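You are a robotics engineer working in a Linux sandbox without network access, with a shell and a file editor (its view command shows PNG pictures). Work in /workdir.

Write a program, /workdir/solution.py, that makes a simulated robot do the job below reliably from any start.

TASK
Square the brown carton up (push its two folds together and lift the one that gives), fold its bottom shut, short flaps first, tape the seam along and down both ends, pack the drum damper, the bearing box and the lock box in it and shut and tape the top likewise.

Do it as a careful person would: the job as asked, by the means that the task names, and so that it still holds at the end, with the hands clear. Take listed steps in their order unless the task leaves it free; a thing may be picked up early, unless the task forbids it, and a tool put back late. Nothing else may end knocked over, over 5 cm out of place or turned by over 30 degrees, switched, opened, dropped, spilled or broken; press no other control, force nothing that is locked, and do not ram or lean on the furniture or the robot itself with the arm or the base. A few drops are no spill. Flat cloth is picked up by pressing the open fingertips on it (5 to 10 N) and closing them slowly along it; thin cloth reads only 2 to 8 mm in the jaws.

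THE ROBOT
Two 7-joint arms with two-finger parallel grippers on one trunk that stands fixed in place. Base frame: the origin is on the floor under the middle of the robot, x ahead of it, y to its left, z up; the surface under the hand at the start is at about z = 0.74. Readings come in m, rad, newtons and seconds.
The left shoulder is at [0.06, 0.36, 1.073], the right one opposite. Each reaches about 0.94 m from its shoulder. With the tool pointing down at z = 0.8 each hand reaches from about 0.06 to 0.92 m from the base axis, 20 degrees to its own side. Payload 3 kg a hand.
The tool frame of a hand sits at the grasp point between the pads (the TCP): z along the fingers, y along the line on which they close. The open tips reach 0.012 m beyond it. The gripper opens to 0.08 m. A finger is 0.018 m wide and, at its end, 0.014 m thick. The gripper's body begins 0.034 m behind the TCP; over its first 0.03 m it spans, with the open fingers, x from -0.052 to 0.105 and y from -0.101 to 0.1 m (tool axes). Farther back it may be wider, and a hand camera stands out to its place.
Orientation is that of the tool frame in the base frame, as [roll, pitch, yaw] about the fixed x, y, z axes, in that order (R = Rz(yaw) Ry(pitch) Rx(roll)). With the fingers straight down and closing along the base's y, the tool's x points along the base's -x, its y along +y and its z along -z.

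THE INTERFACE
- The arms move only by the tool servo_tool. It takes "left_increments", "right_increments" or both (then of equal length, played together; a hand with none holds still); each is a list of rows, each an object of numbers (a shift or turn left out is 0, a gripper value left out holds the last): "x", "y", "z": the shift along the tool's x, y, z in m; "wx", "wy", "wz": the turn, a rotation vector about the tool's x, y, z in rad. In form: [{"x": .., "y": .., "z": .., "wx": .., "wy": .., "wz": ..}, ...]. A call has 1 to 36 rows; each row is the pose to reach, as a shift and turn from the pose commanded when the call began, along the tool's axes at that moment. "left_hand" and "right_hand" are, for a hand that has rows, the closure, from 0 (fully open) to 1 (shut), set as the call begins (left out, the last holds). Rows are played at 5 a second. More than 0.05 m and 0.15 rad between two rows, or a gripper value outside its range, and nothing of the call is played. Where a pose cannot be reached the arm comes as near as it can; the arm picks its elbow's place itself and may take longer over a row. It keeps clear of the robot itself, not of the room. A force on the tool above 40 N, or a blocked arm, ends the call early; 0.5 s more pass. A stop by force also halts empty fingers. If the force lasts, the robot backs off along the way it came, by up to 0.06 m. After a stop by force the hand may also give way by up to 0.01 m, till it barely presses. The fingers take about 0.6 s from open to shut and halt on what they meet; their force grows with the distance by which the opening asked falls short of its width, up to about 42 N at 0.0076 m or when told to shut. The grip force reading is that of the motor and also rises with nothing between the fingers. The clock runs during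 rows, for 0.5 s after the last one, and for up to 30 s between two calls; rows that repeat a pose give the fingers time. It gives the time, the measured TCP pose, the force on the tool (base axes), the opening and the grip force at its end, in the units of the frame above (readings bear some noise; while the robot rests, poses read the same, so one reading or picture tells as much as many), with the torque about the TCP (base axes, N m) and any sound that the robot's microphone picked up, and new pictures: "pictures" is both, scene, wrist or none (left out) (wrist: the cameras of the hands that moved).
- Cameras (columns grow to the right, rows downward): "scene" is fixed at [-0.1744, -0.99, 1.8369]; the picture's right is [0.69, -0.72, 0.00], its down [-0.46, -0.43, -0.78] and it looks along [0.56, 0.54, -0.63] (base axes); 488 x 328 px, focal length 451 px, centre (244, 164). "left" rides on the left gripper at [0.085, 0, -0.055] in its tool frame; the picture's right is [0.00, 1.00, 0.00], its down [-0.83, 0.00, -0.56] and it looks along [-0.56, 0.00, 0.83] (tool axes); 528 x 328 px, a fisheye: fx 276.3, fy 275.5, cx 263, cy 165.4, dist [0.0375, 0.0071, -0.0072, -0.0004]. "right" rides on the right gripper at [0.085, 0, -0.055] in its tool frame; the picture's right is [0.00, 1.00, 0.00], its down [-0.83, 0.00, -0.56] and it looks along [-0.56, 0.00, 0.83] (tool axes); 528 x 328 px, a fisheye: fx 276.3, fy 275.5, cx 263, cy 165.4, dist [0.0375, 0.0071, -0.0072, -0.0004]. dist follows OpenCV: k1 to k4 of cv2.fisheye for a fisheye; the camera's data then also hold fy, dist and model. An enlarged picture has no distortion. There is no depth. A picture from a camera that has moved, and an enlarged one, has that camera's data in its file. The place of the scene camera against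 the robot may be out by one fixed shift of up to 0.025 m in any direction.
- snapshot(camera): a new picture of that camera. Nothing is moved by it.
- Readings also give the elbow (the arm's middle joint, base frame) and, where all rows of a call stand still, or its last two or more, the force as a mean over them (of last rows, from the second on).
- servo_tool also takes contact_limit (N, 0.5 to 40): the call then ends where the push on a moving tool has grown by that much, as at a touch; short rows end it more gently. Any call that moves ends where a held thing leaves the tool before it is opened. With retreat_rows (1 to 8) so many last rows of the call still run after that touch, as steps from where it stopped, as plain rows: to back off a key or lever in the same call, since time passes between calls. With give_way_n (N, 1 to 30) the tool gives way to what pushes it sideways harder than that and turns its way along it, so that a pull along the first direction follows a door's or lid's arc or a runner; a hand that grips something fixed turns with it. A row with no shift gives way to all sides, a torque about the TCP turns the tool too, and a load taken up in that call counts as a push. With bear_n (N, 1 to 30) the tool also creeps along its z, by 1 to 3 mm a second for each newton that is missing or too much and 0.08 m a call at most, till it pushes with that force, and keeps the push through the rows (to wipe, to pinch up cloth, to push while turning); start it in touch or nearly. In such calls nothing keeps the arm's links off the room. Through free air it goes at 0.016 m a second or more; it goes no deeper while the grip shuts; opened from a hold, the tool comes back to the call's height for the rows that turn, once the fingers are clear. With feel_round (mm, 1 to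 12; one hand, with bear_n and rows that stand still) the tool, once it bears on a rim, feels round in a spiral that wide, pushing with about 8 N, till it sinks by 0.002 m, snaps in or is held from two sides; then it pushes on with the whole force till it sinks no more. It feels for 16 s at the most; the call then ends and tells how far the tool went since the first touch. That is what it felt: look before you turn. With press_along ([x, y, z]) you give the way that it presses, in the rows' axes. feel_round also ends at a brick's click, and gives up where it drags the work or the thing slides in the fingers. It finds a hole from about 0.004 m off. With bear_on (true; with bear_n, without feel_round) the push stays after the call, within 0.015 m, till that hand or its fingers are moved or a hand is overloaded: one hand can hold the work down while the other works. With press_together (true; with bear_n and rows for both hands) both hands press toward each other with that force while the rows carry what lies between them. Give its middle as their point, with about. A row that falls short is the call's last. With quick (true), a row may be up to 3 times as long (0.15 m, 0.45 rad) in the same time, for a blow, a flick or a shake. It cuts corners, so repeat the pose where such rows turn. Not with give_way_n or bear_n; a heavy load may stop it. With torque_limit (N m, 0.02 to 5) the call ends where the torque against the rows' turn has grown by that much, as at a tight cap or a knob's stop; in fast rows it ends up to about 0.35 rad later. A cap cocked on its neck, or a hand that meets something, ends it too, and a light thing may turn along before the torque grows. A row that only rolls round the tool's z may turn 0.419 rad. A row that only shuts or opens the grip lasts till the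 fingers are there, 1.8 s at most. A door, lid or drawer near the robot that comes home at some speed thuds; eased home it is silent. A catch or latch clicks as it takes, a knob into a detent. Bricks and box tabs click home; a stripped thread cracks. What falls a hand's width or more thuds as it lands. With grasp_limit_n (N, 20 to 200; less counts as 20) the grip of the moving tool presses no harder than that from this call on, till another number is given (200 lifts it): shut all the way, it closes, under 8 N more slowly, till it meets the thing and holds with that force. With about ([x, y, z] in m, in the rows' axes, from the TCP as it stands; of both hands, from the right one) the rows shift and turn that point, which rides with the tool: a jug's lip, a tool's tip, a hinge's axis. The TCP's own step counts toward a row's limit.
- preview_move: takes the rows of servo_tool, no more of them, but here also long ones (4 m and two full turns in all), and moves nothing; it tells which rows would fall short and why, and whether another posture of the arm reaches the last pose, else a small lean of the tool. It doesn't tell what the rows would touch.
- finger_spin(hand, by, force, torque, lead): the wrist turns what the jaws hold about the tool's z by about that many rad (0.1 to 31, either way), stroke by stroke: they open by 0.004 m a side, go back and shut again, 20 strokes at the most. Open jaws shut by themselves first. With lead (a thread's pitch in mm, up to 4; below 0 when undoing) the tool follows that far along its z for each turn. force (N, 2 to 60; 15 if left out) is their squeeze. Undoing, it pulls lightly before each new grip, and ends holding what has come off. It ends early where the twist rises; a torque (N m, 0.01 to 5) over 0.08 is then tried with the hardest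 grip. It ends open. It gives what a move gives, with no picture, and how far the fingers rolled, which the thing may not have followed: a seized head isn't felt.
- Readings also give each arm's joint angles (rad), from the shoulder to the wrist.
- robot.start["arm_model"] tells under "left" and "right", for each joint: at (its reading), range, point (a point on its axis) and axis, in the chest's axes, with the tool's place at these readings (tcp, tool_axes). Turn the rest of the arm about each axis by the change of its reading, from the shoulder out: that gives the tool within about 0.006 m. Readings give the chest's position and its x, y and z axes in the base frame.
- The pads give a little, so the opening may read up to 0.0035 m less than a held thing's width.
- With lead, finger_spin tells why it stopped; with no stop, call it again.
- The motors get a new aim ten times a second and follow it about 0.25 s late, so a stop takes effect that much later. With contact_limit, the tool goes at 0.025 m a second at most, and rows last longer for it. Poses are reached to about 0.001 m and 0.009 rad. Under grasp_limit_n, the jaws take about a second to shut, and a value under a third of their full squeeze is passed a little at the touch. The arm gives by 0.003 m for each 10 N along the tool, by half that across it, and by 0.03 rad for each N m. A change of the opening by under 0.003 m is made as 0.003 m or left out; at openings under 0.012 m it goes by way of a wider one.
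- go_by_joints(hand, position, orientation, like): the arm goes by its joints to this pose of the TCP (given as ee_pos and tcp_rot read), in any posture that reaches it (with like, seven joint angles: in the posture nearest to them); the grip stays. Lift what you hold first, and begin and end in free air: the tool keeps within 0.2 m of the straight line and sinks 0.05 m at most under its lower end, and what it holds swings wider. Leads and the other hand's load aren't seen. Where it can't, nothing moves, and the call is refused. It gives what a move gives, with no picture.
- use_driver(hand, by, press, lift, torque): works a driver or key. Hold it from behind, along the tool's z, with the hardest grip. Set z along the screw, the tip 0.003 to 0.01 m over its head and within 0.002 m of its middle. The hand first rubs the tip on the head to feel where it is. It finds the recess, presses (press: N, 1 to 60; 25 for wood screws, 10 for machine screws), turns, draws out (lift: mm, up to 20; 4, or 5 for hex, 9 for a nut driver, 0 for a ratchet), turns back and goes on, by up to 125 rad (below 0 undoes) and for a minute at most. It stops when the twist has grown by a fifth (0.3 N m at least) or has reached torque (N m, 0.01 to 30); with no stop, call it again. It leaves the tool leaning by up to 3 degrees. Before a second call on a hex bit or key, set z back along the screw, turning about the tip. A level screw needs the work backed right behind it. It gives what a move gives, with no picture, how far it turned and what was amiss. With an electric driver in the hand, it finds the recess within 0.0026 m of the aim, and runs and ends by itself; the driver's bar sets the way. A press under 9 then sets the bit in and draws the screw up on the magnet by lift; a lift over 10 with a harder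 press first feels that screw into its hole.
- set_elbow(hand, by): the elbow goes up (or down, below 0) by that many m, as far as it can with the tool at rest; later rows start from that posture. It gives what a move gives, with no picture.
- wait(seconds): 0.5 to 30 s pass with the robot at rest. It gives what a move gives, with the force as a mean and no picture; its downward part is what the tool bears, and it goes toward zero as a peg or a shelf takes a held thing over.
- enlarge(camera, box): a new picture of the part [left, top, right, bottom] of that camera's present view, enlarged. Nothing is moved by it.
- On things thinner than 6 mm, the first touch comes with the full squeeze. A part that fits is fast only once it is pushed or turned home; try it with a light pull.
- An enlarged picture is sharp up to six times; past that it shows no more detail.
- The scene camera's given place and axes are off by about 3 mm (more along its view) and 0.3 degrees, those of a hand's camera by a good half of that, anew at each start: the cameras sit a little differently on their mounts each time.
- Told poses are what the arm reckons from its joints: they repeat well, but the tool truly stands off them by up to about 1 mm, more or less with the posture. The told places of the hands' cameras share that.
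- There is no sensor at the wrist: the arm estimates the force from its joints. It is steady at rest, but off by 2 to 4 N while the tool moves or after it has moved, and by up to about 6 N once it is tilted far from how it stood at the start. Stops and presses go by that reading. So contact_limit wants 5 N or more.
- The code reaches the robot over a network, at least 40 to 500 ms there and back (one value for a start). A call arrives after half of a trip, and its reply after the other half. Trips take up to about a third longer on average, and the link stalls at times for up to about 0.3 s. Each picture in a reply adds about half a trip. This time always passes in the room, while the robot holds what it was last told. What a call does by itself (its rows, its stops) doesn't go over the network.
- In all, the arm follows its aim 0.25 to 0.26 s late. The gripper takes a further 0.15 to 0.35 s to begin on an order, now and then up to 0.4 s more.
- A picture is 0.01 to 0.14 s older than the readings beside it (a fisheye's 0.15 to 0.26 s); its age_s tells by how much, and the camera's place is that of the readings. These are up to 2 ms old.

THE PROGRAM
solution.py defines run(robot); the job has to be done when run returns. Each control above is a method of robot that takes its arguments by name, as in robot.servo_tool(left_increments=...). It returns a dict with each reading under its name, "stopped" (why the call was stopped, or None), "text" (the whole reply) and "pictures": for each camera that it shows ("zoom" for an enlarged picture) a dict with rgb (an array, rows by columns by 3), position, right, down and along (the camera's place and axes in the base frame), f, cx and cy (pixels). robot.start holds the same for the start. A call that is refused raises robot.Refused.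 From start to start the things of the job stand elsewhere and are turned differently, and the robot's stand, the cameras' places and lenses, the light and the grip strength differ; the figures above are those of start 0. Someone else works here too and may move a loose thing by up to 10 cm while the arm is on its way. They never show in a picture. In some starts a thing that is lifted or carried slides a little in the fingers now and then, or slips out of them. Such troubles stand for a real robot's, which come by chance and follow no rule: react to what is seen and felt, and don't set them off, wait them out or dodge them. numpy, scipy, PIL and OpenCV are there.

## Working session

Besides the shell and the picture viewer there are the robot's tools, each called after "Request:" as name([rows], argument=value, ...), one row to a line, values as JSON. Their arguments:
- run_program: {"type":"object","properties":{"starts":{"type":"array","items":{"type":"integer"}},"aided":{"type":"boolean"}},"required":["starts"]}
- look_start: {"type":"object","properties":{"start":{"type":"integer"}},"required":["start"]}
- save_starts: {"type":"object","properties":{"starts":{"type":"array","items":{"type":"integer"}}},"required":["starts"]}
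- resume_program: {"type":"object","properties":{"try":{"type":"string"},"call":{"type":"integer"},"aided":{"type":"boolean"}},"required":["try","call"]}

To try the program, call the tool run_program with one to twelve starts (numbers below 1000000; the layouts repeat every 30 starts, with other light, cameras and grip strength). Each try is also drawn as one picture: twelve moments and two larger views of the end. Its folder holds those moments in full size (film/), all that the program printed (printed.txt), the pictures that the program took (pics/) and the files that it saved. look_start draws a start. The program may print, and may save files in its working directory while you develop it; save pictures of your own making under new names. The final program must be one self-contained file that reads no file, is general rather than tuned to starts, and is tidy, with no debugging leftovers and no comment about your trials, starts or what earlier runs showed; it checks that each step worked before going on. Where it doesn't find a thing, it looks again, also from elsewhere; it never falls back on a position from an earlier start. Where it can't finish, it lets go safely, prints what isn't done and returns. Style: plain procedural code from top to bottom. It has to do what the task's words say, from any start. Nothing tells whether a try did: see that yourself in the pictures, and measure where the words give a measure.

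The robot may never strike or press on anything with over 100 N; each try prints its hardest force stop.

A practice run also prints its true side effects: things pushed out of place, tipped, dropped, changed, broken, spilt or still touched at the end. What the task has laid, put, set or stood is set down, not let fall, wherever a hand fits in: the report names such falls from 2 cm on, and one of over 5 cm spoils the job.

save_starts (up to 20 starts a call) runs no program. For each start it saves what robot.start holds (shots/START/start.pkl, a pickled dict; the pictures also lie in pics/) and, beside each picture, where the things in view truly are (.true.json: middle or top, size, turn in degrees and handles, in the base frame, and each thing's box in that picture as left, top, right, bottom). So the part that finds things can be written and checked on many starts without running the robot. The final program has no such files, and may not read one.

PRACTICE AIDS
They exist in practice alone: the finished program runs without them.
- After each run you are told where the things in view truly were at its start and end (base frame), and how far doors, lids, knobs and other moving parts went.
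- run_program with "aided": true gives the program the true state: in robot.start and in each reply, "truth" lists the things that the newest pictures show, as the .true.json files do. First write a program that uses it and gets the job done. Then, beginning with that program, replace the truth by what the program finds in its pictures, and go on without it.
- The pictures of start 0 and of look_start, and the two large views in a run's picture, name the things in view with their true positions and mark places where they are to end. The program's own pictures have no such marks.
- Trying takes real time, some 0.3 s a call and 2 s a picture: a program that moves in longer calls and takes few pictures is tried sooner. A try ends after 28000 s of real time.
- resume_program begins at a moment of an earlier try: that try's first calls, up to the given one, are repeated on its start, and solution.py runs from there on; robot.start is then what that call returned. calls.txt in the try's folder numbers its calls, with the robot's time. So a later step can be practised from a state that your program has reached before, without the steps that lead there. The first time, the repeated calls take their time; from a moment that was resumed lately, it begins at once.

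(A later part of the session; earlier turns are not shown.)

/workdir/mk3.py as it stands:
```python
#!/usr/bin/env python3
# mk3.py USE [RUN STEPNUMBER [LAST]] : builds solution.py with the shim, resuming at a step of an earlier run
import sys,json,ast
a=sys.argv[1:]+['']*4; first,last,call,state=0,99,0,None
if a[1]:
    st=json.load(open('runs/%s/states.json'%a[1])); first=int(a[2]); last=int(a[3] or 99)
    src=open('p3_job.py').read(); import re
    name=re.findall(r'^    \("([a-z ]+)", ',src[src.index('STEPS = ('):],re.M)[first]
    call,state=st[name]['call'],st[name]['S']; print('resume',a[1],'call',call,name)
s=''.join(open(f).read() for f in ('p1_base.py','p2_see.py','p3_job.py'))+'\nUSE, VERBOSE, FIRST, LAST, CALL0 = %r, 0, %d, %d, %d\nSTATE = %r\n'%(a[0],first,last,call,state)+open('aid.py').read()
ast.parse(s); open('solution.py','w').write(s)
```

View /workdir/v/a.png

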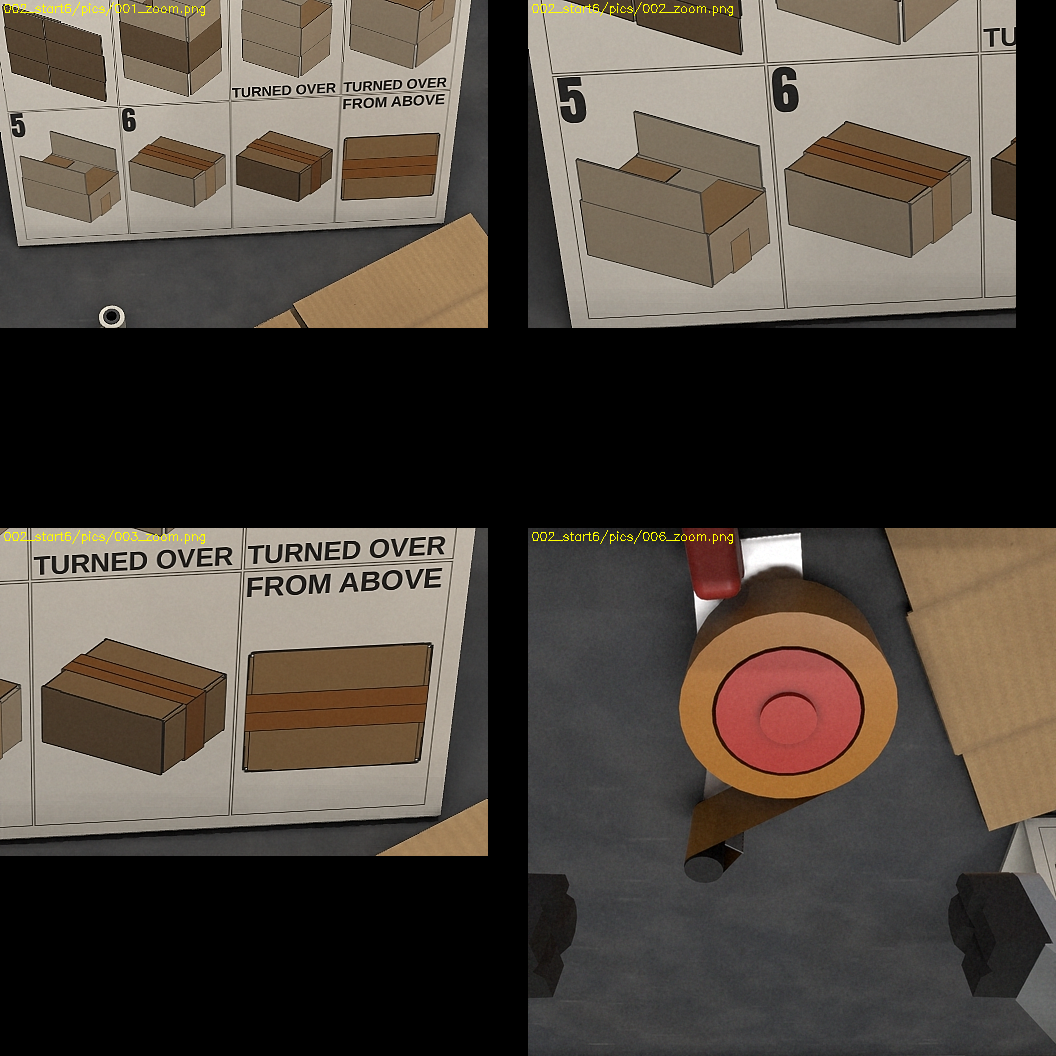

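```bash
cd /workdir && python3 mk3.py all && wc -l solution.py p1_base.py p2_see.py p3_job.py && python3 -m pyflakes solution.py 2>/dev/null | head; cat brief.sh
```

```text
  1572 solution.py
   264 p1_base.py
   263 p2_see.py
   877 p3_job.py
  2976 total
#!/bin/bash
# brief.sh RUN : the notable lines of a run's logs
for d in runs/$1_start*; do echo "--- $d"; grep -E "  ! |None \| None|False|\| None" $d/seen.txt | cut -c1-${2:-190}; grep ingrip $d/seen.txt | awk -F'[][]' '{split($2,a,","); if (a[1]>6||a[1]<-6) print}' ; cat $d/printed.txt; done
```

```bash
cd /workdir && cat p1_base.py
```

```text
"""Square up a flat carton, shut and tape its bottom, pack three parts, shut and tape its top.

Lengths are in m and angles in degrees. Poses are 4 x 4 matrices in the base frame.
"""
import re
from contextlib import suppress
from types import SimpleNamespace

import cv2
import numpy as np
from scipy.spatial.transform import Rotation

X, Y, Z = np.eye(3)
HANDS = ("left", "right")
SIDE = {"left": 1, "right": -1}
TABLE = 0.74

# The carton: inner length and width, wall height, flap length, board thickness.
LENGTH, WIDTH, WALL, FLAP, BOARD = 0.21, 0.15, 0.101, 0.076, 0.0035

DAMPER, BEARING, LOCK = "drum damper", "bearing box", "lock box"
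PARTS = {DAMPER: (0.166, 0.026, 0.027), BEARING: (0.056, 0.056, 0.024), LOCK: (0.09, 0.05, 0.038)}

# The tape gun's frame lies on the table under its middle, x toward its roller.
GUN_HANDLE = 0.022
GUN_GRIP = np.array([-0.041, -0.017, 0.029])
GUN_ROLLER = np.array([0.141, -0.0505, 0.029])

S = SimpleNamespace()  # the robot, its last reply, the commanded poses and what has been seen


class NotDone(Exception):
    """A step could not be finished."""


def must(worked, trouble):
    if not worked:
        raise NotDone(trouble)


# ---------------------------------------------------------------- geometry

def unit(v):
    return np.asarray(v, float) / np.linalg.norm(v)


def sin(angle):
    return np.sin(np.radians(angle))


def cos(angle):
    return np.cos(np.radians(angle))


def wrap(angle, period=360):
    return (angle + period / 2) % period - period / 2


def bearing_of(v):
    return np.degrees(np.arctan2(v[1], v[0]))


def rot(axis, angle):
    return Rotation.from_rotvec(unit(axis) * np.radians(angle)).as_matrix()


def pose(place=(0, 0, 0), axes=np.eye(3)):
    T = np.eye(4)
    T[:3, :3], T[:3, 3] = axes, place
    return T


def on_table(x, y, yaw=0):
    return pose([x, y, TABLE], rot(Z, yaw))


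def inv(T):
    return pose(-T[:3, :3].T @ T[:3, 3], T[:3, :3].T)


def at(T, points):
    return np.asarray(points, float) @ T[:3, :3].T + T[:3, 3]


def shifted(T, shift):
    return pose(T[:3, 3] + shift, T[:3, :3])


def raised(T, height):
    return shifted(T, Z * height)


def turn_between(A, B):
    return Rotation.from_matrix(A[:3, :3].T @ B[:3, :3]).as_rotvec()


def apart(A, B):
    return np.linalg.norm(A[:3, 3] - B[:3, 3]), np.degrees(np.linalg.norm(turn_between(A, B)))


def blend(A, B, s):
    turn = Rotation.from_rotvec(s * turn_between(A, B)).as_matrix()
    return pose(A[:3, 3] + s * (B[:3, 3] - A[:3, 3]), A[:3, :3] @ turn)


def corners(low, high):
    return np.array([(x, y, z) for x in (low[0], high[0]) for y in (low[1], high[1]) for z in (low[2], high[2])])


def downward(heading, tilt=0):
    """Tool axes with the fingers down, the camera toward heading and the wrist leaning away from it by tilt."""
    return rot(Z, heading) @ rot(Y, -tilt) @ np.diag([1.0, -1.0, -1.0])


def fingertip(place, axes, edge):
    """The tool pose that puts a fingertip edge at place: +1 is the camera's side, -1 the other."""
    return pose(place, axes) @ pose([-0.008 * edge, 0, -0.012])


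def shoulder(hand):
    return np.array([0.06, 0.36 * SIDE[hand], 1.073])


def azimuth(hand, T):
    return bearing_of(at(T, [0, 0, -0.21]) - shoulder(hand))


def wrist_roll(hand, T):
    """About how far the last joint is turned at T; it has room from -209 to 119."""
    x, y = T[:3, 0], T[:3, 1]
    return wrap(SIDE[hand] * (bearing_of([x[0] - y[1], x[1] + y[0]]) - azimuth(hand, T)) - 135) - 45


def heading_of(hand, T):
    """The camera's heading, counted within the range that the wrist can roll through."""
    return azimuth(hand, T) + SIDE[hand] * (wrist_roll(hand, T) + 180)


def in_reach(hand, T):
    """Whether the arm gets to T without being stretched out and with room left in its wrist."""
    x, y, z = at(inv(T), shoulder(hand))
    out = (at(T, [0, 0, -0.21]) - shoulder(hand))[:2]
    lean = np.degrees(np.arcsin(T[:2, 2] @ unit(out)))
    return np.hypot(np.hypot(x, y) - 0.088, z + 0.21) < 0.695 and -190 < wrist_roll(hand, T) < 90 and lean < 150 * np.linalg.norm(out) - 46


# ---------------------------------------------------------------- moving

def reading(hand, name):
    return np.array(S.reply[f"{hand}_{name}"])


def measured(hand):
    return pose(reading(hand, "ee_pos"), Rotation.from_euler("xyz", reading(hand, "tcp_rot")).as_matrix())


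def jaws(hand):
    return float(reading(hand, "gripper_width"))


def row_to(start, T):
    values = [*at(inv(start), T[:3, 3]), *turn_between(start, T)]
    return dict(zip(("x", "y", "z", "wx", "wy", "wz"), map(float, values)))


def rows_through(ways, step, turn):
    """Poses at most step and turn apart that take each hand through its way, all hands in time with each other."""
    legs = max(map(len, ways.values()))
    ways = {hand: [S.aim[hand]] + way + [way[-1]] * (legs - len(way)) for hand, way in ways.items()}
    rows = []
    for i in range(legs):
        count = max(1, int(np.ceil(max(np.max(np.divide(apart(way[i], way[i + 1]), (step, turn))) for way in ways.values()))))
        rows += [{hand: blend(way[i], way[i + 1], (k + 1) / count) for hand, way in ways.items()} for k in range(count)]
    return rows


def play(rows, options):
    """Play the rows in one call. Returns whether all hands got to the last one."""
    increments = {f"{hand}_increments": [row_to(S.aim[hand], row[hand]) for row in rows] for hand in rows[0]}
    S.reply = S.robot.servo_tool(**increments, **options)
    S.sounds += re.findall(r"\b(?:rip|snap)\b", S.reply["text"])
    arrived = not S.reply["stopped"]
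    for hand, T in rows[-1].items():
        distance, angle = apart(T, measured(hand))
        short = distance > 0.005 + 0.0006 * np.linalg.norm(reading(hand, "contact_force")) or angle > 5
        S.aim[hand] = measured(hand) if S.reply["stopped"] or short else T
        arrived = arrived and not short
    return arrived


def move(left=None, right=None, step=0.04, turn=8.0, rest=0, opening=None, **options):
    """Take the hands through their poses together. Returns whether they went all the way.

    A single row at which the arms would come too near each other is left out.
    """
    ways = {hand: way if isinstance(way, list) else [way] for hand, way in zip(HANDS, (left, right)) if way is not None}
    for hand, width in (opening or {}).items():
        ways.setdefault(hand, [S.aim[hand]])
        options[f"{hand}_hand"] = float(np.clip(1 - width / 0.08, 0, 1))
    rows, left_out, S.sounds = rows_through(ways, step, turn), 0, []
    rows += rows[-1:] * rest
    while rows:
        if play(rows[:36], options):
            rows = rows[36:]
            continue
        near = re.search(r"row (\d+): the arm would meet", S.reply["text"])
        if not near or left_out == 3:
            return False
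        rows, left_out = rows[int(near[1]):] or rows[-1:], left_out + 1
        rows = rows_through({hand: [row[hand] for row in rows] for hand in ways}, 0.045, 8.2)
    return True


def go(left=None, right=None, **options):
    must(move(left, right, **options), f"a hand was held up ({S.reply['stopped'] or 'it fell short'})")


def set_jaws(hand, width):
    move(opening={hand: width}, rest=4)
    return jaws(hand)


def way_to(hand, T, start=None):
    """Poses on a straight line to T that roll the wrist round the side where it has room."""
    start = S.aim[hand] if start is None else start
    first, last = heading_of(hand, start), heading_of(hand, T)
    A, B = start @ pose(axes=rot(Z, first)), T @ pose(axes=rot(Z, last))
    return [blend(A, B, s) @ pose(axes=rot(Z, -first - s * (last - first))) for s in np.linspace(0, 1, 7)[1:]]


def travel(left=None, right=None, **options):
    """Take the hands through free air; an arm that runs out of room in a joint changes its posture and goes on."""
    goals = {hand: T for hand, T in zip(HANDS, (left, right)) if T is not None}
    if not move(**{hand: way_to(hand, T) for hand, T in goals.items()}, **options):
        must(not S.reply["stopped"], f"a hand was held up ({S.reply['stopped']})")
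        straighten(goals)
        go(**{hand: way_to(hand, T) for hand, T in goals.items()}, **options)


def lift_to(height, hands=HANDS):
    """Draw the hands straight up, if they are lower."""
    ways = {hand: raised(S.aim[hand], height - S.aim[hand][2, 3]) for hand in hands if S.aim[hand][2, 3] < height - 0.005}
    if ways:
        move(**ways)


def back_off():
    """Draw both hands back from whatever they bear on, and up."""
    move(*(raised(S.aim[hand] @ pose([0, 0, -0.04]), 0.03) for hand in HANDS))
    lift_to(1.05)


def straighten(hands=HANDS):
    """Bring the arms back to their plain posture, in which all joints have room. The hands must be in free air."""
    for hand in hands:
        joints, T = reading(hand, "joint angles"), S.aim[hand]
        if abs(joints[2]) > 0.35 or abs(joints[4]) > 1.6:
            plain = np.radians([-SIDE[hand] * azimuth(hand, T), 20, 0, 105, 0, 55, wrist_roll(hand, T)])
            with suppress(S.robot.Refused):
                S.reply = S.robot.go_by_joints(hand=hand, position=T[:3, 3].tolist(), like=plain.tolist(),
                                               orientation=Rotation.from_matrix(T[:3, :3]).as_euler("xyz").tolist())
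                S.aim[hand] = measured(hand)
```

Request:
run_program(starts=[60,62,63,65,68,69,70,72], aided=true)

```text
start 60: the program ran to its end; ended at 969 s after 514 calls; force stops 0; side effects: drum damper was let fall 3 cm into its place; bearing box was let fall 3 cm into its place; picture: runs/059_start60/film.png
truly, at the start (base frame, m): brown carton middle [0.751, -0.132, 0.742], turned -108.0 degrees; drum damper middle [0.657, 0.074, 0.753], turned 12.0 degrees; brown carton inside top [0.709, -0.118, 0.818], turned -108.0 degrees; bearing box middle [0.701, 0.172, 0.752], turned -73.0 degrees; lock box middle [0.859, 0.174, 0.759], turned 8.0 degrees; brown carton back bottom flap middle [0.62, -0.246, 0.751], turned to 0.0 degrees (shut 90.0, open 0.0); brown carton back wall middle [0.704, -0.274, 0.751], turned to 178.0 degrees (shut 90.0, open 0.0); brown carton front bottom flap middle [0.667, -0.104, 0.742], turned to 0.0 degrees (shut 90.0, open 0.0); brown carton left bottom flap middle [0.68, -0.077, 0.748], turned to 0.0 degrees (shut 90.0, open 0.0); brown carton left wall middle [0.76, -0.103, 0.748], turned to 2.0 degrees (shut 90.0, open 0.0); brown carton back top flap middle [0.789, -0.302, 0.751], turned to 0.0 degrees (shut 90.0, open 0.0); brown carton front top flap middle [0.835, -0.159, 0.742], turned to 0.0 degrees (shut 90.0, open 0.0); brown carton left top flap middle [0.841, -0.129, 0.748], turned to 0.0 degrees (shut 90.0, open 0.0)
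truly, at the end (base frame, m): brown carton middle [0.657, -0.006, 0.792], turned 0.0 degrees; brown carton back top flap middle [0.66, -0.122, 0.843], turned to 89.9 degrees (shut 90.0, open 0.0); brown carton front top flap middle [0.656, -0.044, 0.843], turned to 90.0 degrees (shut 90.0, open 0.0); brown carton left top flap middle [0.589, -0.081, 0.839], turned to 89.7 degrees (shut 90.0, open 0.0); brown carton back wall middle [0.66, -0.16, 0.792], turned to 91.8 degrees (shut 90.0, open 0.0); brown carton right top flap middle [0.727, -0.084, 0.839], turned to 89.7 degrees (shut 90.0, open 0.0); brown carton left wall middle [0.551, -0.082, 0.792], turned to 88.2 degrees (shut 90.0, open 0.0); brown carton right wall middle [0.765, -0.084, 0.792], turned to 88.2 degrees (shut 90.0, open 0.0)
truly, parts that move: brown carton back bottom flap turns from 90 (shut) to 0 (open) degrees: 0 at the start, 0 to 90.1 on the way, 90 at the end; brown carton back wall turns from 90 (shut) to 0 (open) degrees: 178 at the start, 45 to 178 on the way, 91.8 at the end; brown carton front bottom flap turns from 90 (shut) to 0 (open) degrees: 0 at the start, 0 to 90.3 on the way, 90 at the end; brown carton left bottom flap turns from 90 (shut) to 0 (open) degrees: 0 at the start, 0 to 117.9 on the way, 89.7 at the end; brown carton left wall turns from 90 (shut) to 0 (open) degrees: 2 at the start, 2 to 135 on the way, 88.2 at the end; brown carton back top flap turns from 90 (shut) to 0 (open) degrees: 0 at the start, -127.9 to 90.3 on the way, 89.9 at the end; brown carton front top flap turns from 90 (shut) to 0 (open) degrees: 0 at the start, -132.8 to 90.3 on the way, 90 at the end; brown carton left top flap turns from 90 (shut) to 0 (open) degrees: 0 at the start, 0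 to 90 on the way, 89.7 at the end
Taping the top anew: the roller is caught.
Taping the top anew: the roller is caught.
The carton is packed and taped at the bottom and the top.

start 62: the program ran to its end; ended at 796 s after 387 calls; force stops 1, the hardest at 46 N; side effects: drum damper was let fall 3 cm into its place; bearing box was let fall 3 cm into its place; picture: runs/059_start62/film.png
truly, at the start (base frame, m): brown carton middle [0.671, -0.129, 0.742], turned -80.0 degrees; drum damper middle [0.714, 0.029, 0.753], turned 2.0 degrees; brown carton inside top [0.627, -0.137, 0.818], turned -80.0 degrees; bearing box middle [0.663, 0.214, 0.752], turned -69.0 degrees; lock box middle [0.836, 0.125, 0.759], turned -9.0 degrees; brown carton back bottom flap middle [0.61, -0.293, 0.751], turned to 0.0 degrees (shut 90.0, open 0.0); brown carton right bottom flap middle [0.62, -0.322, 0.744], turned to -0.0 degrees (shut 90.0, open 0.0); brown carton back wall middle [0.698, -0.277, 0.751], turned to 178.0 degrees (shut 90.0, open 0.0); brown carton right wall middle [0.703, -0.307, 0.744], turned to 2.0 degrees (shut 90.0, open 0.0); brown carton front bottom flap middle [0.583, -0.145, 0.742], turned to 0.0 degrees (shut 90.0, open 0.0); brown carton left bottom flap middle [0.582, -0.115, 0.748], turned to 0.0 degrees (shut 90.0, open 0.0); brown carton left wall middle [0.665, -0.1, 0.748], turned to 2.0 degrees (shut 90.0, open 0.0); brown carton back top flap middle [0.785, -0.261, 0.751], turned to 0.0 degrees (shut 90.0, open 0.0); brown carton front top flap middle [0.758, -0.113, 0.742], turned to 0.0 degrees (shut 90.0, open 0.0); brown carton left top flap middle [0.749, -0.084, 0.748], turned to 0.0 degrees (shut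 90.0, open 0.0); red tape gun middle [0.783, -0.555, 0.769], turned -9.0 degrees
truly, at the end (base frame, m): brown carton middle [0.661, -0.007, 0.792], turned -3.0 degrees; brown carton back top flap middle [0.661, -0.122, 0.843], turned to 90.0 degrees (shut 90.0, open 0.0); brown carton front top flap middle [0.659, -0.045, 0.843], turned to 90.2 degrees (shut 90.0, open 0.0); brown carton left top flap middle [0.591, -0.078, 0.839], turned to 89.9 degrees (shut 90.0, open 0.0); brown carton back wall middle [0.659, -0.16, 0.792], turned to 92.5 degrees (shut 90.0, open 0.0); brown carton right top flap middle [0.728, -0.088, 0.839], turned to 89.9 degrees (shut 90.0, open 0.0); brown carton left wall middle [0.553, -0.078, 0.792], turned to 87.5 degrees (shut 90.0, open 0.0); brown carton right wall middle [0.767, -0.089, 0.792], turned to 87.5 degrees (shut 90.0, open 0.0)
truly, parts that move: brown carton back bottom flap turns from 90 (shut) to 0 (open) degrees: 0 at the start, 0 to 90 on the way, 90 at the end; brown carton right bottom flap turns from 90 (shut) to 0 (open) degrees: -0 at the start, -0 to 118.4 on the way, 89.7 at the end; brown carton back wall turns from 90 (shut) to 0 (open) degrees: 178 at the start, 45 to 178 on the way, 92.5 at the end; brown carton right wall turns from 90 (shut) to 0 (open) degrees: 2 at the start, 2 to 135 on the way, 87.5 at the end; brown carton front bottom flap turns from 90 (shut) to 0 (open) degrees: 0 at the start, 0 to 90.3 on the way, 90 at the end; brown carton left bottom flap turns from 90 (shut) to 0 (open) degrees: 0 at the start, 0 to 119.4 on the way, 89.7 at the end; brown carton left wall turns from 90 (shut) to 0 (open) degrees: 2 at the start, 2 to 135 on the way, 87.5 at the end; brown carton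 back top flap turns from 90 (shut) to 0 (open) degrees: 0 at the start, -134.5 to 90.3 on the way, 90 at the end
Folding the flaps anew: a hand was held up (stopped in row 2 (left hand): the force on the tool passed its limit at 46 N (the readings are from after the stop); the commanded pose is now the measured one).
The carton is packed and taped at the bottom and the top.

start 63: the program ran to its end; ended at 94 s after 49 calls; force stops 0; side effects: none; picture: runs/059_start63/film.png
truly, at the start (base frame, m): brown carton middle [0.672, -0.144, 0.742], turned -85.0 degrees; drum damper middle [0.797, 0.063, 0.753], turned 2.0 degrees; brown carton inside top [0.627, -0.149, 0.818], turned -85.0 degrees; bearing box middle [0.716, 0.177, 0.752], turned -51.0 degrees; lock box middle [0.905, 0.147, 0.759], turned -16.0 degrees; brown carton back bottom flap middle [0.598, -0.302, 0.751], turned to 0.0 degrees (shut 90.0, open 0.0); brown carton right bottom flap middle [0.604, -0.332, 0.744], turned to -0.0 degrees (shut 90.0, open 0.0); brown carton back wall middle [0.686, -0.294, 0.751], turned to 178.0 degrees (shut 90.0, open 0.0); brown carton right wall middle [0.689, -0.324, 0.744], turned to 2.0 degrees (shut 90.0, open 0.0); brown carton front bottom flap middle [0.583, -0.153, 0.742], turned to 0.0 degrees (shut 90.0, open 0.0); brown carton left bottom flap middle [0.585, -0.122, 0.748], turned to 0.0 degrees (shut 90.0, open 0.0); brown carton back top flap middle [0.774, -0.285, 0.751], turned to 0.0 degrees (shut 90.0, open 0.0); brown carton right top flap middle [0.773, -0.316, 0.744], turned to -0.0 degrees (shut 90.0, open 0.0); brown carton left wall middle [0.669, -0.114, 0.748], turned to 2.0 degrees (shut 90.0,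 open 0.0); brown carton left top flap middle [0.754, -0.106, 0.748], turned to 0.0 degrees (shut 90.0, open 0.0); brown carton front top flap middle [0.76, -0.136, 0.742], turned to 0.0 degrees (shut 90.0, open 0.0)
truly, at the end (base frame, m): brown carton middle [0.672, -0.144, 0.742], turned -85.0 degrees; drum damper middle [0.713, 0.31, 0.753], turned 0.0 degrees; brown carton inside top [0.627, -0.149, 0.818], turned -85.0 degrees; bearing box middle [0.716, 0.177, 0.752], turned -51.0 degrees; lock box middle [0.948, 0.223, 0.759], turned -15.0 degrees; brown carton back bottom flap middle [0.598, -0.302, 0.751], turned to 0.0 degrees (shut 90.0, open 0.0); brown carton back wall middle [0.686, -0.294, 0.751], turned to 178.0 degrees (shut 90.0, open 0.0); brown carton right bottom flap middle [0.604, -0.332, 0.744], turned to -0.0 degrees (shut 90.0, open 0.0); brown carton right wall middle [0.689, -0.324, 0.744], turned to 2.0 degrees (shut 90.0, open 0.0); brown carton back top flap middle [0.774, -0.285, 0.751], turned to 0.0 degrees (shut 90.0, open 0.0); brown carton front bottom flap middle [0.583, -0.153, 0.742], turned to 0.0 degrees (shut 90.0, open 0.0)
truly, parts that move: brown carton back bottom flap turns from 90 (shut) to 0 (open) degrees: 0 at the start, 0 to 0 on the way, 0 at the end; brown carton right bottom flap turns from 90 (shut) to 0 (open) degrees: -0 at the start, -0 to -0 on the way, -0 at the end; brown carton back wall turns from 90 (shut) to 0 (open) degrees: 178 at the start, 178 to 178 on the way, 178 at the end; brown carton right wall turns from 90 (shut) to 0 (open) degrees: 2 at the start, 2 to 2 on the way, 2 at the end; brown carton front bottom flap turns from 90 (shut) to 0 (open) degrees: 0 at the start, 0 to 0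 on the way, 0 at the end; brown carton left bottom flap turns from 90 (shut) to 0 (open) degrees: 0 at the start, 0 to 0 on the way, 0 at the end; brown carton back top flap turns from 90 (shut) to 0 (open) degrees: 0 at the start, 0 to 0 on the way, 0 at the end; brown carton right top flap turns from 90 (shut) to 0 (open) degrees: -0 at the start, -0 to -0 on the way, -0 at the end
Stopped: the lock box is out of reach. Not done: clearing a place to work on; squaring the carton up; standing it bottom up; folding the bottom shut; taping the bottom; turning the carton upright; spreading the top flaps; packing the drum damper; packing the bearing box; packing the lock box; folding the top shut; taping the top.

start 65: the program ran to its end; ended at 691 s after 366 calls; force stops 0; side effects: drum damper was let fall 3 cm into its place; picture: runs/059_start65/film.png
truly, at the start (base frame, m): brown carton middle [0.701, -0.161, 0.742], turned -85.0 degrees; drum damper middle [0.727, 0.02, 0.753], turned -15.0 degrees; brown carton inside top [0.656, -0.165, 0.818], turned -85.0 degrees; bearing box middle [0.594, 0.165, 0.752], turned -99.0 degrees; lock box middle [0.716, 0.246, 0.759], turned 17.0 degrees; brown carton front bottom flap middle [0.612, -0.169, 0.742], turned to 0.0 degrees (shut 90.0, open 0.0); brown carton back bottom flap middle [0.626, -0.318, 0.751], turned to 0.0 degrees (shut 90.0, open 0.0); brown carton left bottom flap middle [0.614, -0.138, 0.748], turned to 0.0 degrees (shut 90.0, open 0.0); brown carton right bottom flap middle [0.632, -0.348, 0.744], turned to -0.0 degrees (shut 90.0, open 0.0); brown carton left wall middle [0.698, -0.131, 0.748], turned to 2.0 degrees (shut 90.0, open 0.0); brown carton back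 wall middle [0.714, -0.31, 0.751], turned to 178.0 degrees (shut 90.0, open 0.0); brown carton right wall middle [0.717, -0.341, 0.744], turned to 2.0 degrees (shut 90.0, open 0.0); brown carton left top flap middle [0.783, -0.124, 0.748], turned to 0.0 degrees (shut 90.0, open 0.0); brown carton front top flap middle [0.789, -0.153, 0.742], turned to 0.0 degrees (shut 90.0, open 0.0); brown carton back top flap middle [0.803, -0.303, 0.751], turned to 0.0 degrees (shut 90.0, open 0.0)
truly, at the end (base frame, m): brown carton middle [0.659, -0.001, 0.792], turned -3.0 degrees; brown carton front top flap middle [0.658, -0.039, 0.843], turned to 90.2 degrees (shut 90.0, open 0.0); brown carton back top flap middle [0.659, -0.117, 0.843], turned to 90.0 degrees (shut 90.0, open 0.0); brown carton left top flap middle [0.59, -0.073, 0.839], turned to 89.9 degrees (shut 90.0, open 0.0); brown carton back wall middle [0.657, -0.155, 0.792], turned to 92.0 degrees (shut 90.0, open 0.0); brown carton right top flap middle [0.727, -0.082, 0.839], turned to 89.9 degrees (shut 90.0, open 0.0); brown carton left wall middle [0.552, -0.073, 0.792], turned to 88.0 degrees (shut 90.0, open 0.0); brown carton right wall middle [0.765, -0.083, 0.792], turned to 88.0 degrees (shut 90.0, open 0.0); red tape gun middle [0.773, -0.501, 0.769], turned 26.0 degrees
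truly, parts that move: brown carton front bottom flap turns from 90 (shut) to 0 (open) degrees: 0 at the start, 0 to 90.3 on the way, 90 at the end; brown carton back bottom flap turns from 90 (shut) to 0 (open) degrees: 0 at the start, -0.1 to 90.3 on the way, 90 at the end; brown carton left bottom flap turns from 90 (shut) to 0 (open) degrees: 0 at the start, 0 to 119.2 on the way, 89.7 at the end; brown carton right bottom flap turns from 90 (shut) to 0 (open) degrees: -0 at the start, -0 to 117.4 on the way, 89.7 at the end; brown carton left wall turns from 90 (shut) to 0 (open) degrees: 2 at the start, 2 to 135 on the way, 88 at the end; brown carton back wall turns from 90 (shut) to 0 (open) degrees: 178 at the start, 45 to 178 on the way, 92 at the end; brown carton right wall turns from 90 (shut) to 0 (open) degrees: 2 at the start, 2 to 135 on the way, 88 at the end; brown carton left top flap turns from 90 (shut) to 0 (open) degrees: 0 at the start, 0 to 90 on the way, 89.9 at the end
The carton is packed and taped at the bottom and the top.

start 68: the program ran to its end; ended at 902 s after 509 calls; force stops 0; side effects: bearing box was let fall 3 cm into its place; picture: runs/059_start68/film.png
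truly, at the start (base frame, m): brown carton middle [0.707, -0.172, 0.742], turned -88.0 degrees; drum damper middle [0.737, 0.04, 0.753], turned -4.0 degrees; brown carton inside top [0.663, -0.173, 0.818], turned -88.0 degrees; bearing box middle [0.603, 0.171, 0.752], turned -49.0 degrees; lock box middle [0.724, 0.193, 0.759], turned -20.0 degrees; brown carton back bottom flap middle [0.623, -0.324, 0.751], turned to 0.0 degrees (shut 90.0, open 0.0); brown carton back wall middle [0.712, -0.322, 0.751], turned to 178.0 degrees (shut 90.0, open 0.0); brown carton front bottom flap middle [0.619, -0.174, 0.742], turned to 0.0 degrees (shut 90.0, open 0.0); brown carton right wall middle [0.713, -0.352, 0.744], turned to 2.0 degrees (shut 90.0, open 0.0); brown carton left bottom flap middle [0.622, -0.144, 0.748], turned to 0.0 degrees (shut 90.0, open 0.0); brown carton left wall middle [0.706, -0.142, 0.748], turned to 2.0 degrees (shut 90.0, open 0.0); brown carton back top flap middle [0.801, -0.319, 0.751], turned to 0.0 degrees (shut 90.0, open 0.0); brown carton front top flap middle [0.796, -0.169, 0.742], turned to 0.0 degrees (shut 90.0, open 0.0); brown carton left top flap middle [0.791, -0.139, 0.748], turned to 0.0 degrees (shut 90.0, open 0.0); red tape gun middle [0.77, -0.55, 0.769], turned -11.0 degrees
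truly, at the end (base frame, m): brown carton middle [0.654, -0.004, 0.793], turned -1.0 degrees; drum damper middle [0.66, -0.118, 0.761], turned -10.0 degrees; brown carton inside top [0.652, -0.08, 0.748], turned -1.0 degrees; bearing box middle [0.717, -0.073, 0.76], turned 90.0 degrees; lock box middle [0.724, 0.193, 0.759], turned -20.0 degrees; brown carton back top flap middle [0.654, -0.194, 0.855], turned to -71.4 degrees (shut 90.0, open 0.0); brown carton left top flap middle [0.548, -0.08, 0.878], turned to 0.4 degrees (shut 90.0, open 0.0); brown carton front top flap middle [0.654, 0.032, 0.856], turned to -71.4 degrees (shut 90.0, open 0.0); brown carton right top flap middle [0.761, -0.082, 0.878], turned to 0.0 degrees (shut 90.0, open 0.0); brown carton back wall middle [0.655, -0.157, 0.792], turned to 91.4 degrees (shut 90.0, open 0.0); brown carton left wall middle [0.547, -0.079, 0.793], turned to 88.6 degrees (shut 90.0, open 0.0); brown carton right wall middle [0.761, -0.082, 0.793], turned to 88.6 degrees (shut 90.0, open 0.0)
truly, parts that move: brown carton back bottom flap turns from 90 (shut) to 0 (open) degrees: 0 at the start, 0 to 90 on the way, 89.7 at the end; brown carton back wall turns from 90 (shut) to 0 (open) degrees: 178 at the start, 45 to 178 on the way, 91.4 at the end; brown carton front bottom flap turns from 90 (shut) to 0 (open) degrees: 0 at the start, 0 to 90.3 on the way, 90.1 at the end; brown carton right wall turns from 90 (shut) to 0 (open) degrees: 2 at the start, 2 to 135 on the way, 88.6 at the end; brown carton left bottom flap turns from 90 (shut) to 0 (open) degrees: 0 at the start, 0 to 117.2 on the way, 89.8 at the end; brown carton left wall turns from 90 (shut) to 0 (open) degrees: 2 at the start, 2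 to 135 on the way, 88.6 at the end; brown carton back top flap turns from 90 (shut) to 0 (open) degrees: 0 at the start, -132.1 to 4.6 on the way, -71.4 at the end; brown carton front top flap turns from 90 (shut) to 0 (open) degrees: 0 at the start, -132.1 to 2 on the way, -71.4 at the end
Stopped: the lock box could not be packed. Not done: packing the lock box; folding the top shut; taping the top.

start 69: the program ran to its end; ended at 484 s after 270 calls; force stops 0; side effects: drum damper was let fall 3 cm into its place; picture: runs/059_start69/film.png
truly, at the start (base frame, m): brown carton middle [0.706, -0.126, 0.742], turned -93.0 degrees; drum damper middle [0.781, 0.052, 0.753], turned 9.0 degrees; brown carton inside top [0.661, -0.124, 0.818], turned -93.0 degrees; bearing box middle [0.628, 0.182, 0.752], turned -91.0 degrees; lock box middle [0.726, 0.237, 0.759], turned -10.0 degrees; brown carton back bottom flap middle [0.61, -0.272, 0.751], turned to 0.0 degrees (shut 90.0, open 0.0); brown carton back wall middle [0.699, -0.276, 0.751], turned to 178.0 degrees (shut 90.0, open 0.0); brown carton front bottom flap middle [0.617, -0.122, 0.742], turned to 0.0 degrees (shut 90.0, open 0.0); brown carton left bottom flap middle [0.622, -0.092, 0.748], turned to 0.0 degrees (shut 90.0, open 0.0); brown carton left wall middle [0.707, -0.096, 0.748], turned to 2.0 degrees (shut 90.0, open 0.0); brown carton back top flap middle [0.788, -0.28, 0.751], turned to 0.0 degrees (shut 90.0, open 0.0); brown carton front top flap middle [0.794, -0.13, 0.742], turned to 0.0 degrees (shut 90.0, open 0.0); brown carton left top flap middle [0.792, -0.1, 0.748], turned to 0.0 degrees (shut 90.0, open 0.0)
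truly, at the end (base frame, m): brown carton middle [0.654, -0.01, 0.793], turned -4.0 degrees; drum damper middle [0.656, -0.121, 0.761], turned -13.0 degrees; brown carton inside top [0.649, -0.086, 0.748], turned -4.0 degrees; bearing box middle [0.718, 0.23, 0.752], turned -13.0 degrees; lock box middle [0.747, 0.28, 0.759], turned -13.0 degrees; brown carton left top flap middle [0.545, -0.079, 0.877], turned to 0.2 degrees (shut 90.0, open 0.0); brown carton back top flap middle [0.646, -0.2, 0.856], turned to -70.8 degrees (shut 90.0, open 0.0); brown carton front top flap middle [0.657, 0.026, 0.856], turned to -70.7 degrees (shut 90.0, open 0.0); brown carton right top flap middle [0.758, -0.095, 0.877], turned to 0.0 degrees (shut 90.0, open 0.0); brown carton back wall middle [0.649, -0.163, 0.792], turned to 92.4 degrees (shut 90.0, open 0.0); brown carton left wall middle [0.545, -0.079, 0.793], turned to 87.6 degrees (shut 90.0, open 0.0); brown carton right wall middle [0.758, -0.095, 0.793], turned to 87.6 degrees (shut 90.0, open 0.0)
truly, parts that move: brown carton back bottom flap turns from 90 (shut) to 0 (open) degrees: 0 at the start, -0.2 to 90.3 on the way, 89.9 at the end; brown carton back wall turns from 90 (shut) to 0 (open) degrees: 178 at the start, 45 to 178 on the way, 92.4 at the end; brown carton front bottom flap turns from 90 (shut) to 0 (open) degrees: 0 at the start, 0 to 90.3 on the way, 90.1 at the end; brown carton left bottom flap turns from 90 (shut) to 0 (open) degrees: 0 at the start, 0 to 117.4 on the way, 89.8 at the end; brown carton left wall turns from 90 (shut) to 0 (open) degrees: 2 at the start, 2 to 135 on the way, 87.6 at the end; brown carton back top flap turns from 90 (shut) to 0 (open) degrees: 0 at the start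, -131.5 to 3.9 on the way, -70.8 at the end; brown carton front top flap turns from 90 (shut) to 0 (open) degrees: 0 at the start, -130.9 to 2.8 on the way, -70.7 at the end; brown carton left top flap turns from 90 (shut) to 0 (open) degrees: 0 at the start, 0 to 0.3 on the way, 0.2 at the end
Stopped: the bearing box is not to be seen. Not done: packing the bearing box; packing the lock box; folding the top shut; taping the top.

start 70: the program ran to its end; ended at 693 s after 365 calls; force stops 0; side effects: bearing box was let fall 4 cm into its place; picture: runs/059_start70/film.png
truly, at the start (base frame, m): brown carton middle [0.722, -0.097, 0.742], turned -112.0 degrees; drum damper middle [0.742, 0.062, 0.753], turned -6.0 degrees; brown carton inside top [0.68, -0.08, 0.818], turned -112.0 degrees; bearing box middle [0.603, 0.097, 0.752], turned -89.0 degrees; lock box middle [0.688, 0.233, 0.759], turned -33.0 degrees; brown carton back bottom flap middle [0.582, -0.201, 0.751], turned to 0.0 degrees (shut 90.0, open 0.0); brown carton right bottom flap middle [0.574, -0.231, 0.744], turned to -0.0 degrees (shut 90.0, open 0.0); brown carton back wall middle [0.664, -0.235, 0.751], turned to 178.0 degrees (shut 90.0, open 0.0); brown carton front bottom flap middle [0.639, -0.063, 0.742], turned to 0.0 degrees (shut 90.0, open 0.0); brown carton back top flap middle [0.747, -0.269, 0.751], turned to 0.0 degrees (shut 90.0, open 0.0); brown carton left bottom flap middle [0.655, -0.037, 0.748], turned to 0.0 degrees (shut 90.0, open 0.0); brown carton left wall middle [0.733, -0.069, 0.748], turned to 2.0 degrees (shut 90.0, open 0.0); brown carton front top flap middle [0.804, -0.131, 0.742], turned to 0.0 degrees (shut 90.0,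 open 0.0); brown carton left top flap middle [0.812, -0.101, 0.748], turned to 0.0 degrees (shut 90.0, open 0.0)
truly, at the end (base frame, m): brown carton middle [0.655, -0.005, 0.792], turned -1.0 degrees; brown carton back top flap middle [0.659, -0.12, 0.843], turned to 90.1 degrees (shut 90.0, open 0.0); brown carton front top flap middle [0.655, -0.043, 0.843], turned to 90.2 degrees (shut 90.0, open 0.0); brown carton left top flap middle [0.588, -0.079, 0.839], turned to 89.9 degrees (shut 90.0, open 0.0); brown carton back wall middle [0.658, -0.159, 0.792], turned to 92.5 degrees (shut 90.0, open 0.0); brown carton right top flap middle [0.726, -0.085, 0.839], turned to 89.9 degrees (shut 90.0, open 0.0); brown carton left wall middle [0.55, -0.08, 0.792], turned to 87.5 degrees (shut 90.0, open 0.0); brown carton right wall middle [0.764, -0.084, 0.792], turned to 87.5 degrees (shut 90.0, open 0.0)
truly, parts that move: brown carton back bottom flap turns from 90 (shut) to 0 (open) degrees: 0 at the start, -0.2 to 90.2 on the way, 90 at the end; brown carton right bottom flap turns from 90 (shut) to 0 (open) degrees: -0 at the start, -0 to 119.2 on the way, 89.7 at the end; brown carton back wall turns from 90 (shut) to 0 (open) degrees: 178 at the start, 45 to 178 on the way, 92.5 at the end; brown carton front bottom flap turns from 90 (shut) to 0 (open) degrees: 0 at the start, 0 to 90.3 on the way, 90 at the end; brown carton back top flap turns from 90 (shut) to 0 (open) degrees: 0 at the start, -133.6 to 90.3 on the way, 90.1 at the end; brown carton left bottom flap turns from 90 (shut) to 0 (open) degrees: 0 at the start, 0 to 118.1 on the way, 89.7 at the end; brown carton left wall turns from 90 (shut) to 0 (open) degrees: 2 at the start, 2 to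 135 on the way, 87.5 at the end; brown carton front top flap turns from 90 (shut) to 0 (open) degrees: 0 at the start, -129.6 to 90.3 on the way, 90.2 at the end
The carton is packed and taped at the bottom and the top.

start 72: the program ran to its end; ended at 40 s after 19 calls; force stops 0; side effects: none; picture: runs/059_start72/film.png
truly, at the start (base frame, m): brown carton middle [0.734, -0.173, 0.742], turned -83.0 degrees; drum damper middle [0.674, 0.031, 0.753], turned 7.0 degrees; brown carton inside top [0.69, -0.178, 0.818], turned -83.0 degrees; bearing box middle [0.631, 0.163, 0.752], turned -90.0 degrees; lock box middle [0.899, 0.088, 0.759], turned -24.0 degrees; brown carton back bottom flap middle [0.663, -0.332, 0.751], turned to 0.0 degrees (shut 90.0, open 0.0); brown carton front bottom flap middle [0.646, -0.183, 0.742], turned to 0.0 degrees (shut 90.0, open 0.0); brown carton left bottom flap middle [0.646, -0.153, 0.748], turned to 0.0 degrees (shut 90.0, open 0.0); brown carton right bottom flap middle [0.67, -0.362, 0.744], turned to -0.0 degrees (shut 90.0, open 0.0); brown carton back wall middle [0.751, -0.322, 0.751], turned to 178.0 degrees (shut 90.0, open 0.0); brown carton left wall middle [0.731, -0.143, 0.748], turned to 2.0 degrees (shut 90.0, open 0.0); brown carton right wall middle [0.755, -0.352, 0.744], turned to 2.0 degrees (shut 90.0, open 0.0); brown carton left top flap middle [0.815, -0.133, 0.748], turned to 0.0 degrees (shut 90.0, open 0.0); brown carton back top flap middle [0.84, -0.312, 0.751], turned to 0.0 degrees (shut 90.0, open 0.0); brown carton front top flap middle [0.822, -0.163, 0.742], turned to 0.0 degrees (shut 90.0, open 0.0); brown carton right top flap middle [0.839, -0.342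, 0.744], turned to -0.0 degrees (shut 90.0, open 0.0)
truly, at the end (base frame, m): brown carton middle [0.734, -0.173, 0.742], turned -83.0 degrees; drum damper middle [0.727, 0.31, 0.753], turned 0.0 degrees; brown carton inside top [0.69, -0.178, 0.818], turned -83.0 degrees; bearing box middle [0.631, 0.163, 0.752], turned -90.0 degrees; lock box middle [0.899, 0.088, 0.759], turned -24.0 degrees; brown carton back bottom flap middle [0.663, -0.332, 0.751], turned to 0.0 degrees (shut 90.0, open 0.0); brown carton right bottom flap middle [0.67, -0.362, 0.744], turned to -0.0 degrees (shut 90.0, open 0.0)
truly, parts that move: brown carton back bottom flap turns from 90 (shut) to 0 (open) degrees: 0 at the start, 0 to 0 on the way, 0 at the end; brown carton front bottom flap turns from 90 (shut) to 0 (open) degrees: 0 at the start, 0 to 0 on the way, 0 at the end; brown carton left bottom flap turns from 90 (shut) to 0 (open) degrees: 0 at the start, 0 to 0 on the way, 0 at the end; brown carton right bottom flap turns from 90 (shut) to 0 (open) degrees: -0 at the start, -0 to -0 on the way, -0 at the end; brown carton back wall turns from 90 (shut) to 0 (open) degrees: 178 at the start, 178 to 178 on the way, 178 at the end; brown carton left wall turns from 90 (shut) to 0 (open) degrees: 2 at the start, 2 to 2 on the way, 2 at the end; brown carton right wall turns from 90 (shut) to 0 (open) degrees: 2 at the start, 2 to 2 on the way, 2 at the end; brown carton left top flap turns from 90 (shut) to 0 (open) degrees: 0 at the start, 0 to 0 on the way, 0 at the end
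Stopped: the lock box is out of reach. Not done: clearing a place to work on; squaring the carton up; standing it bottom up; folding the bottom shut; taping the bottom; turning the carton upright; spreading the top flaps; packing the drum damper; packing the bearing box; packing the lock box; folding the top shut; taping the top.
```

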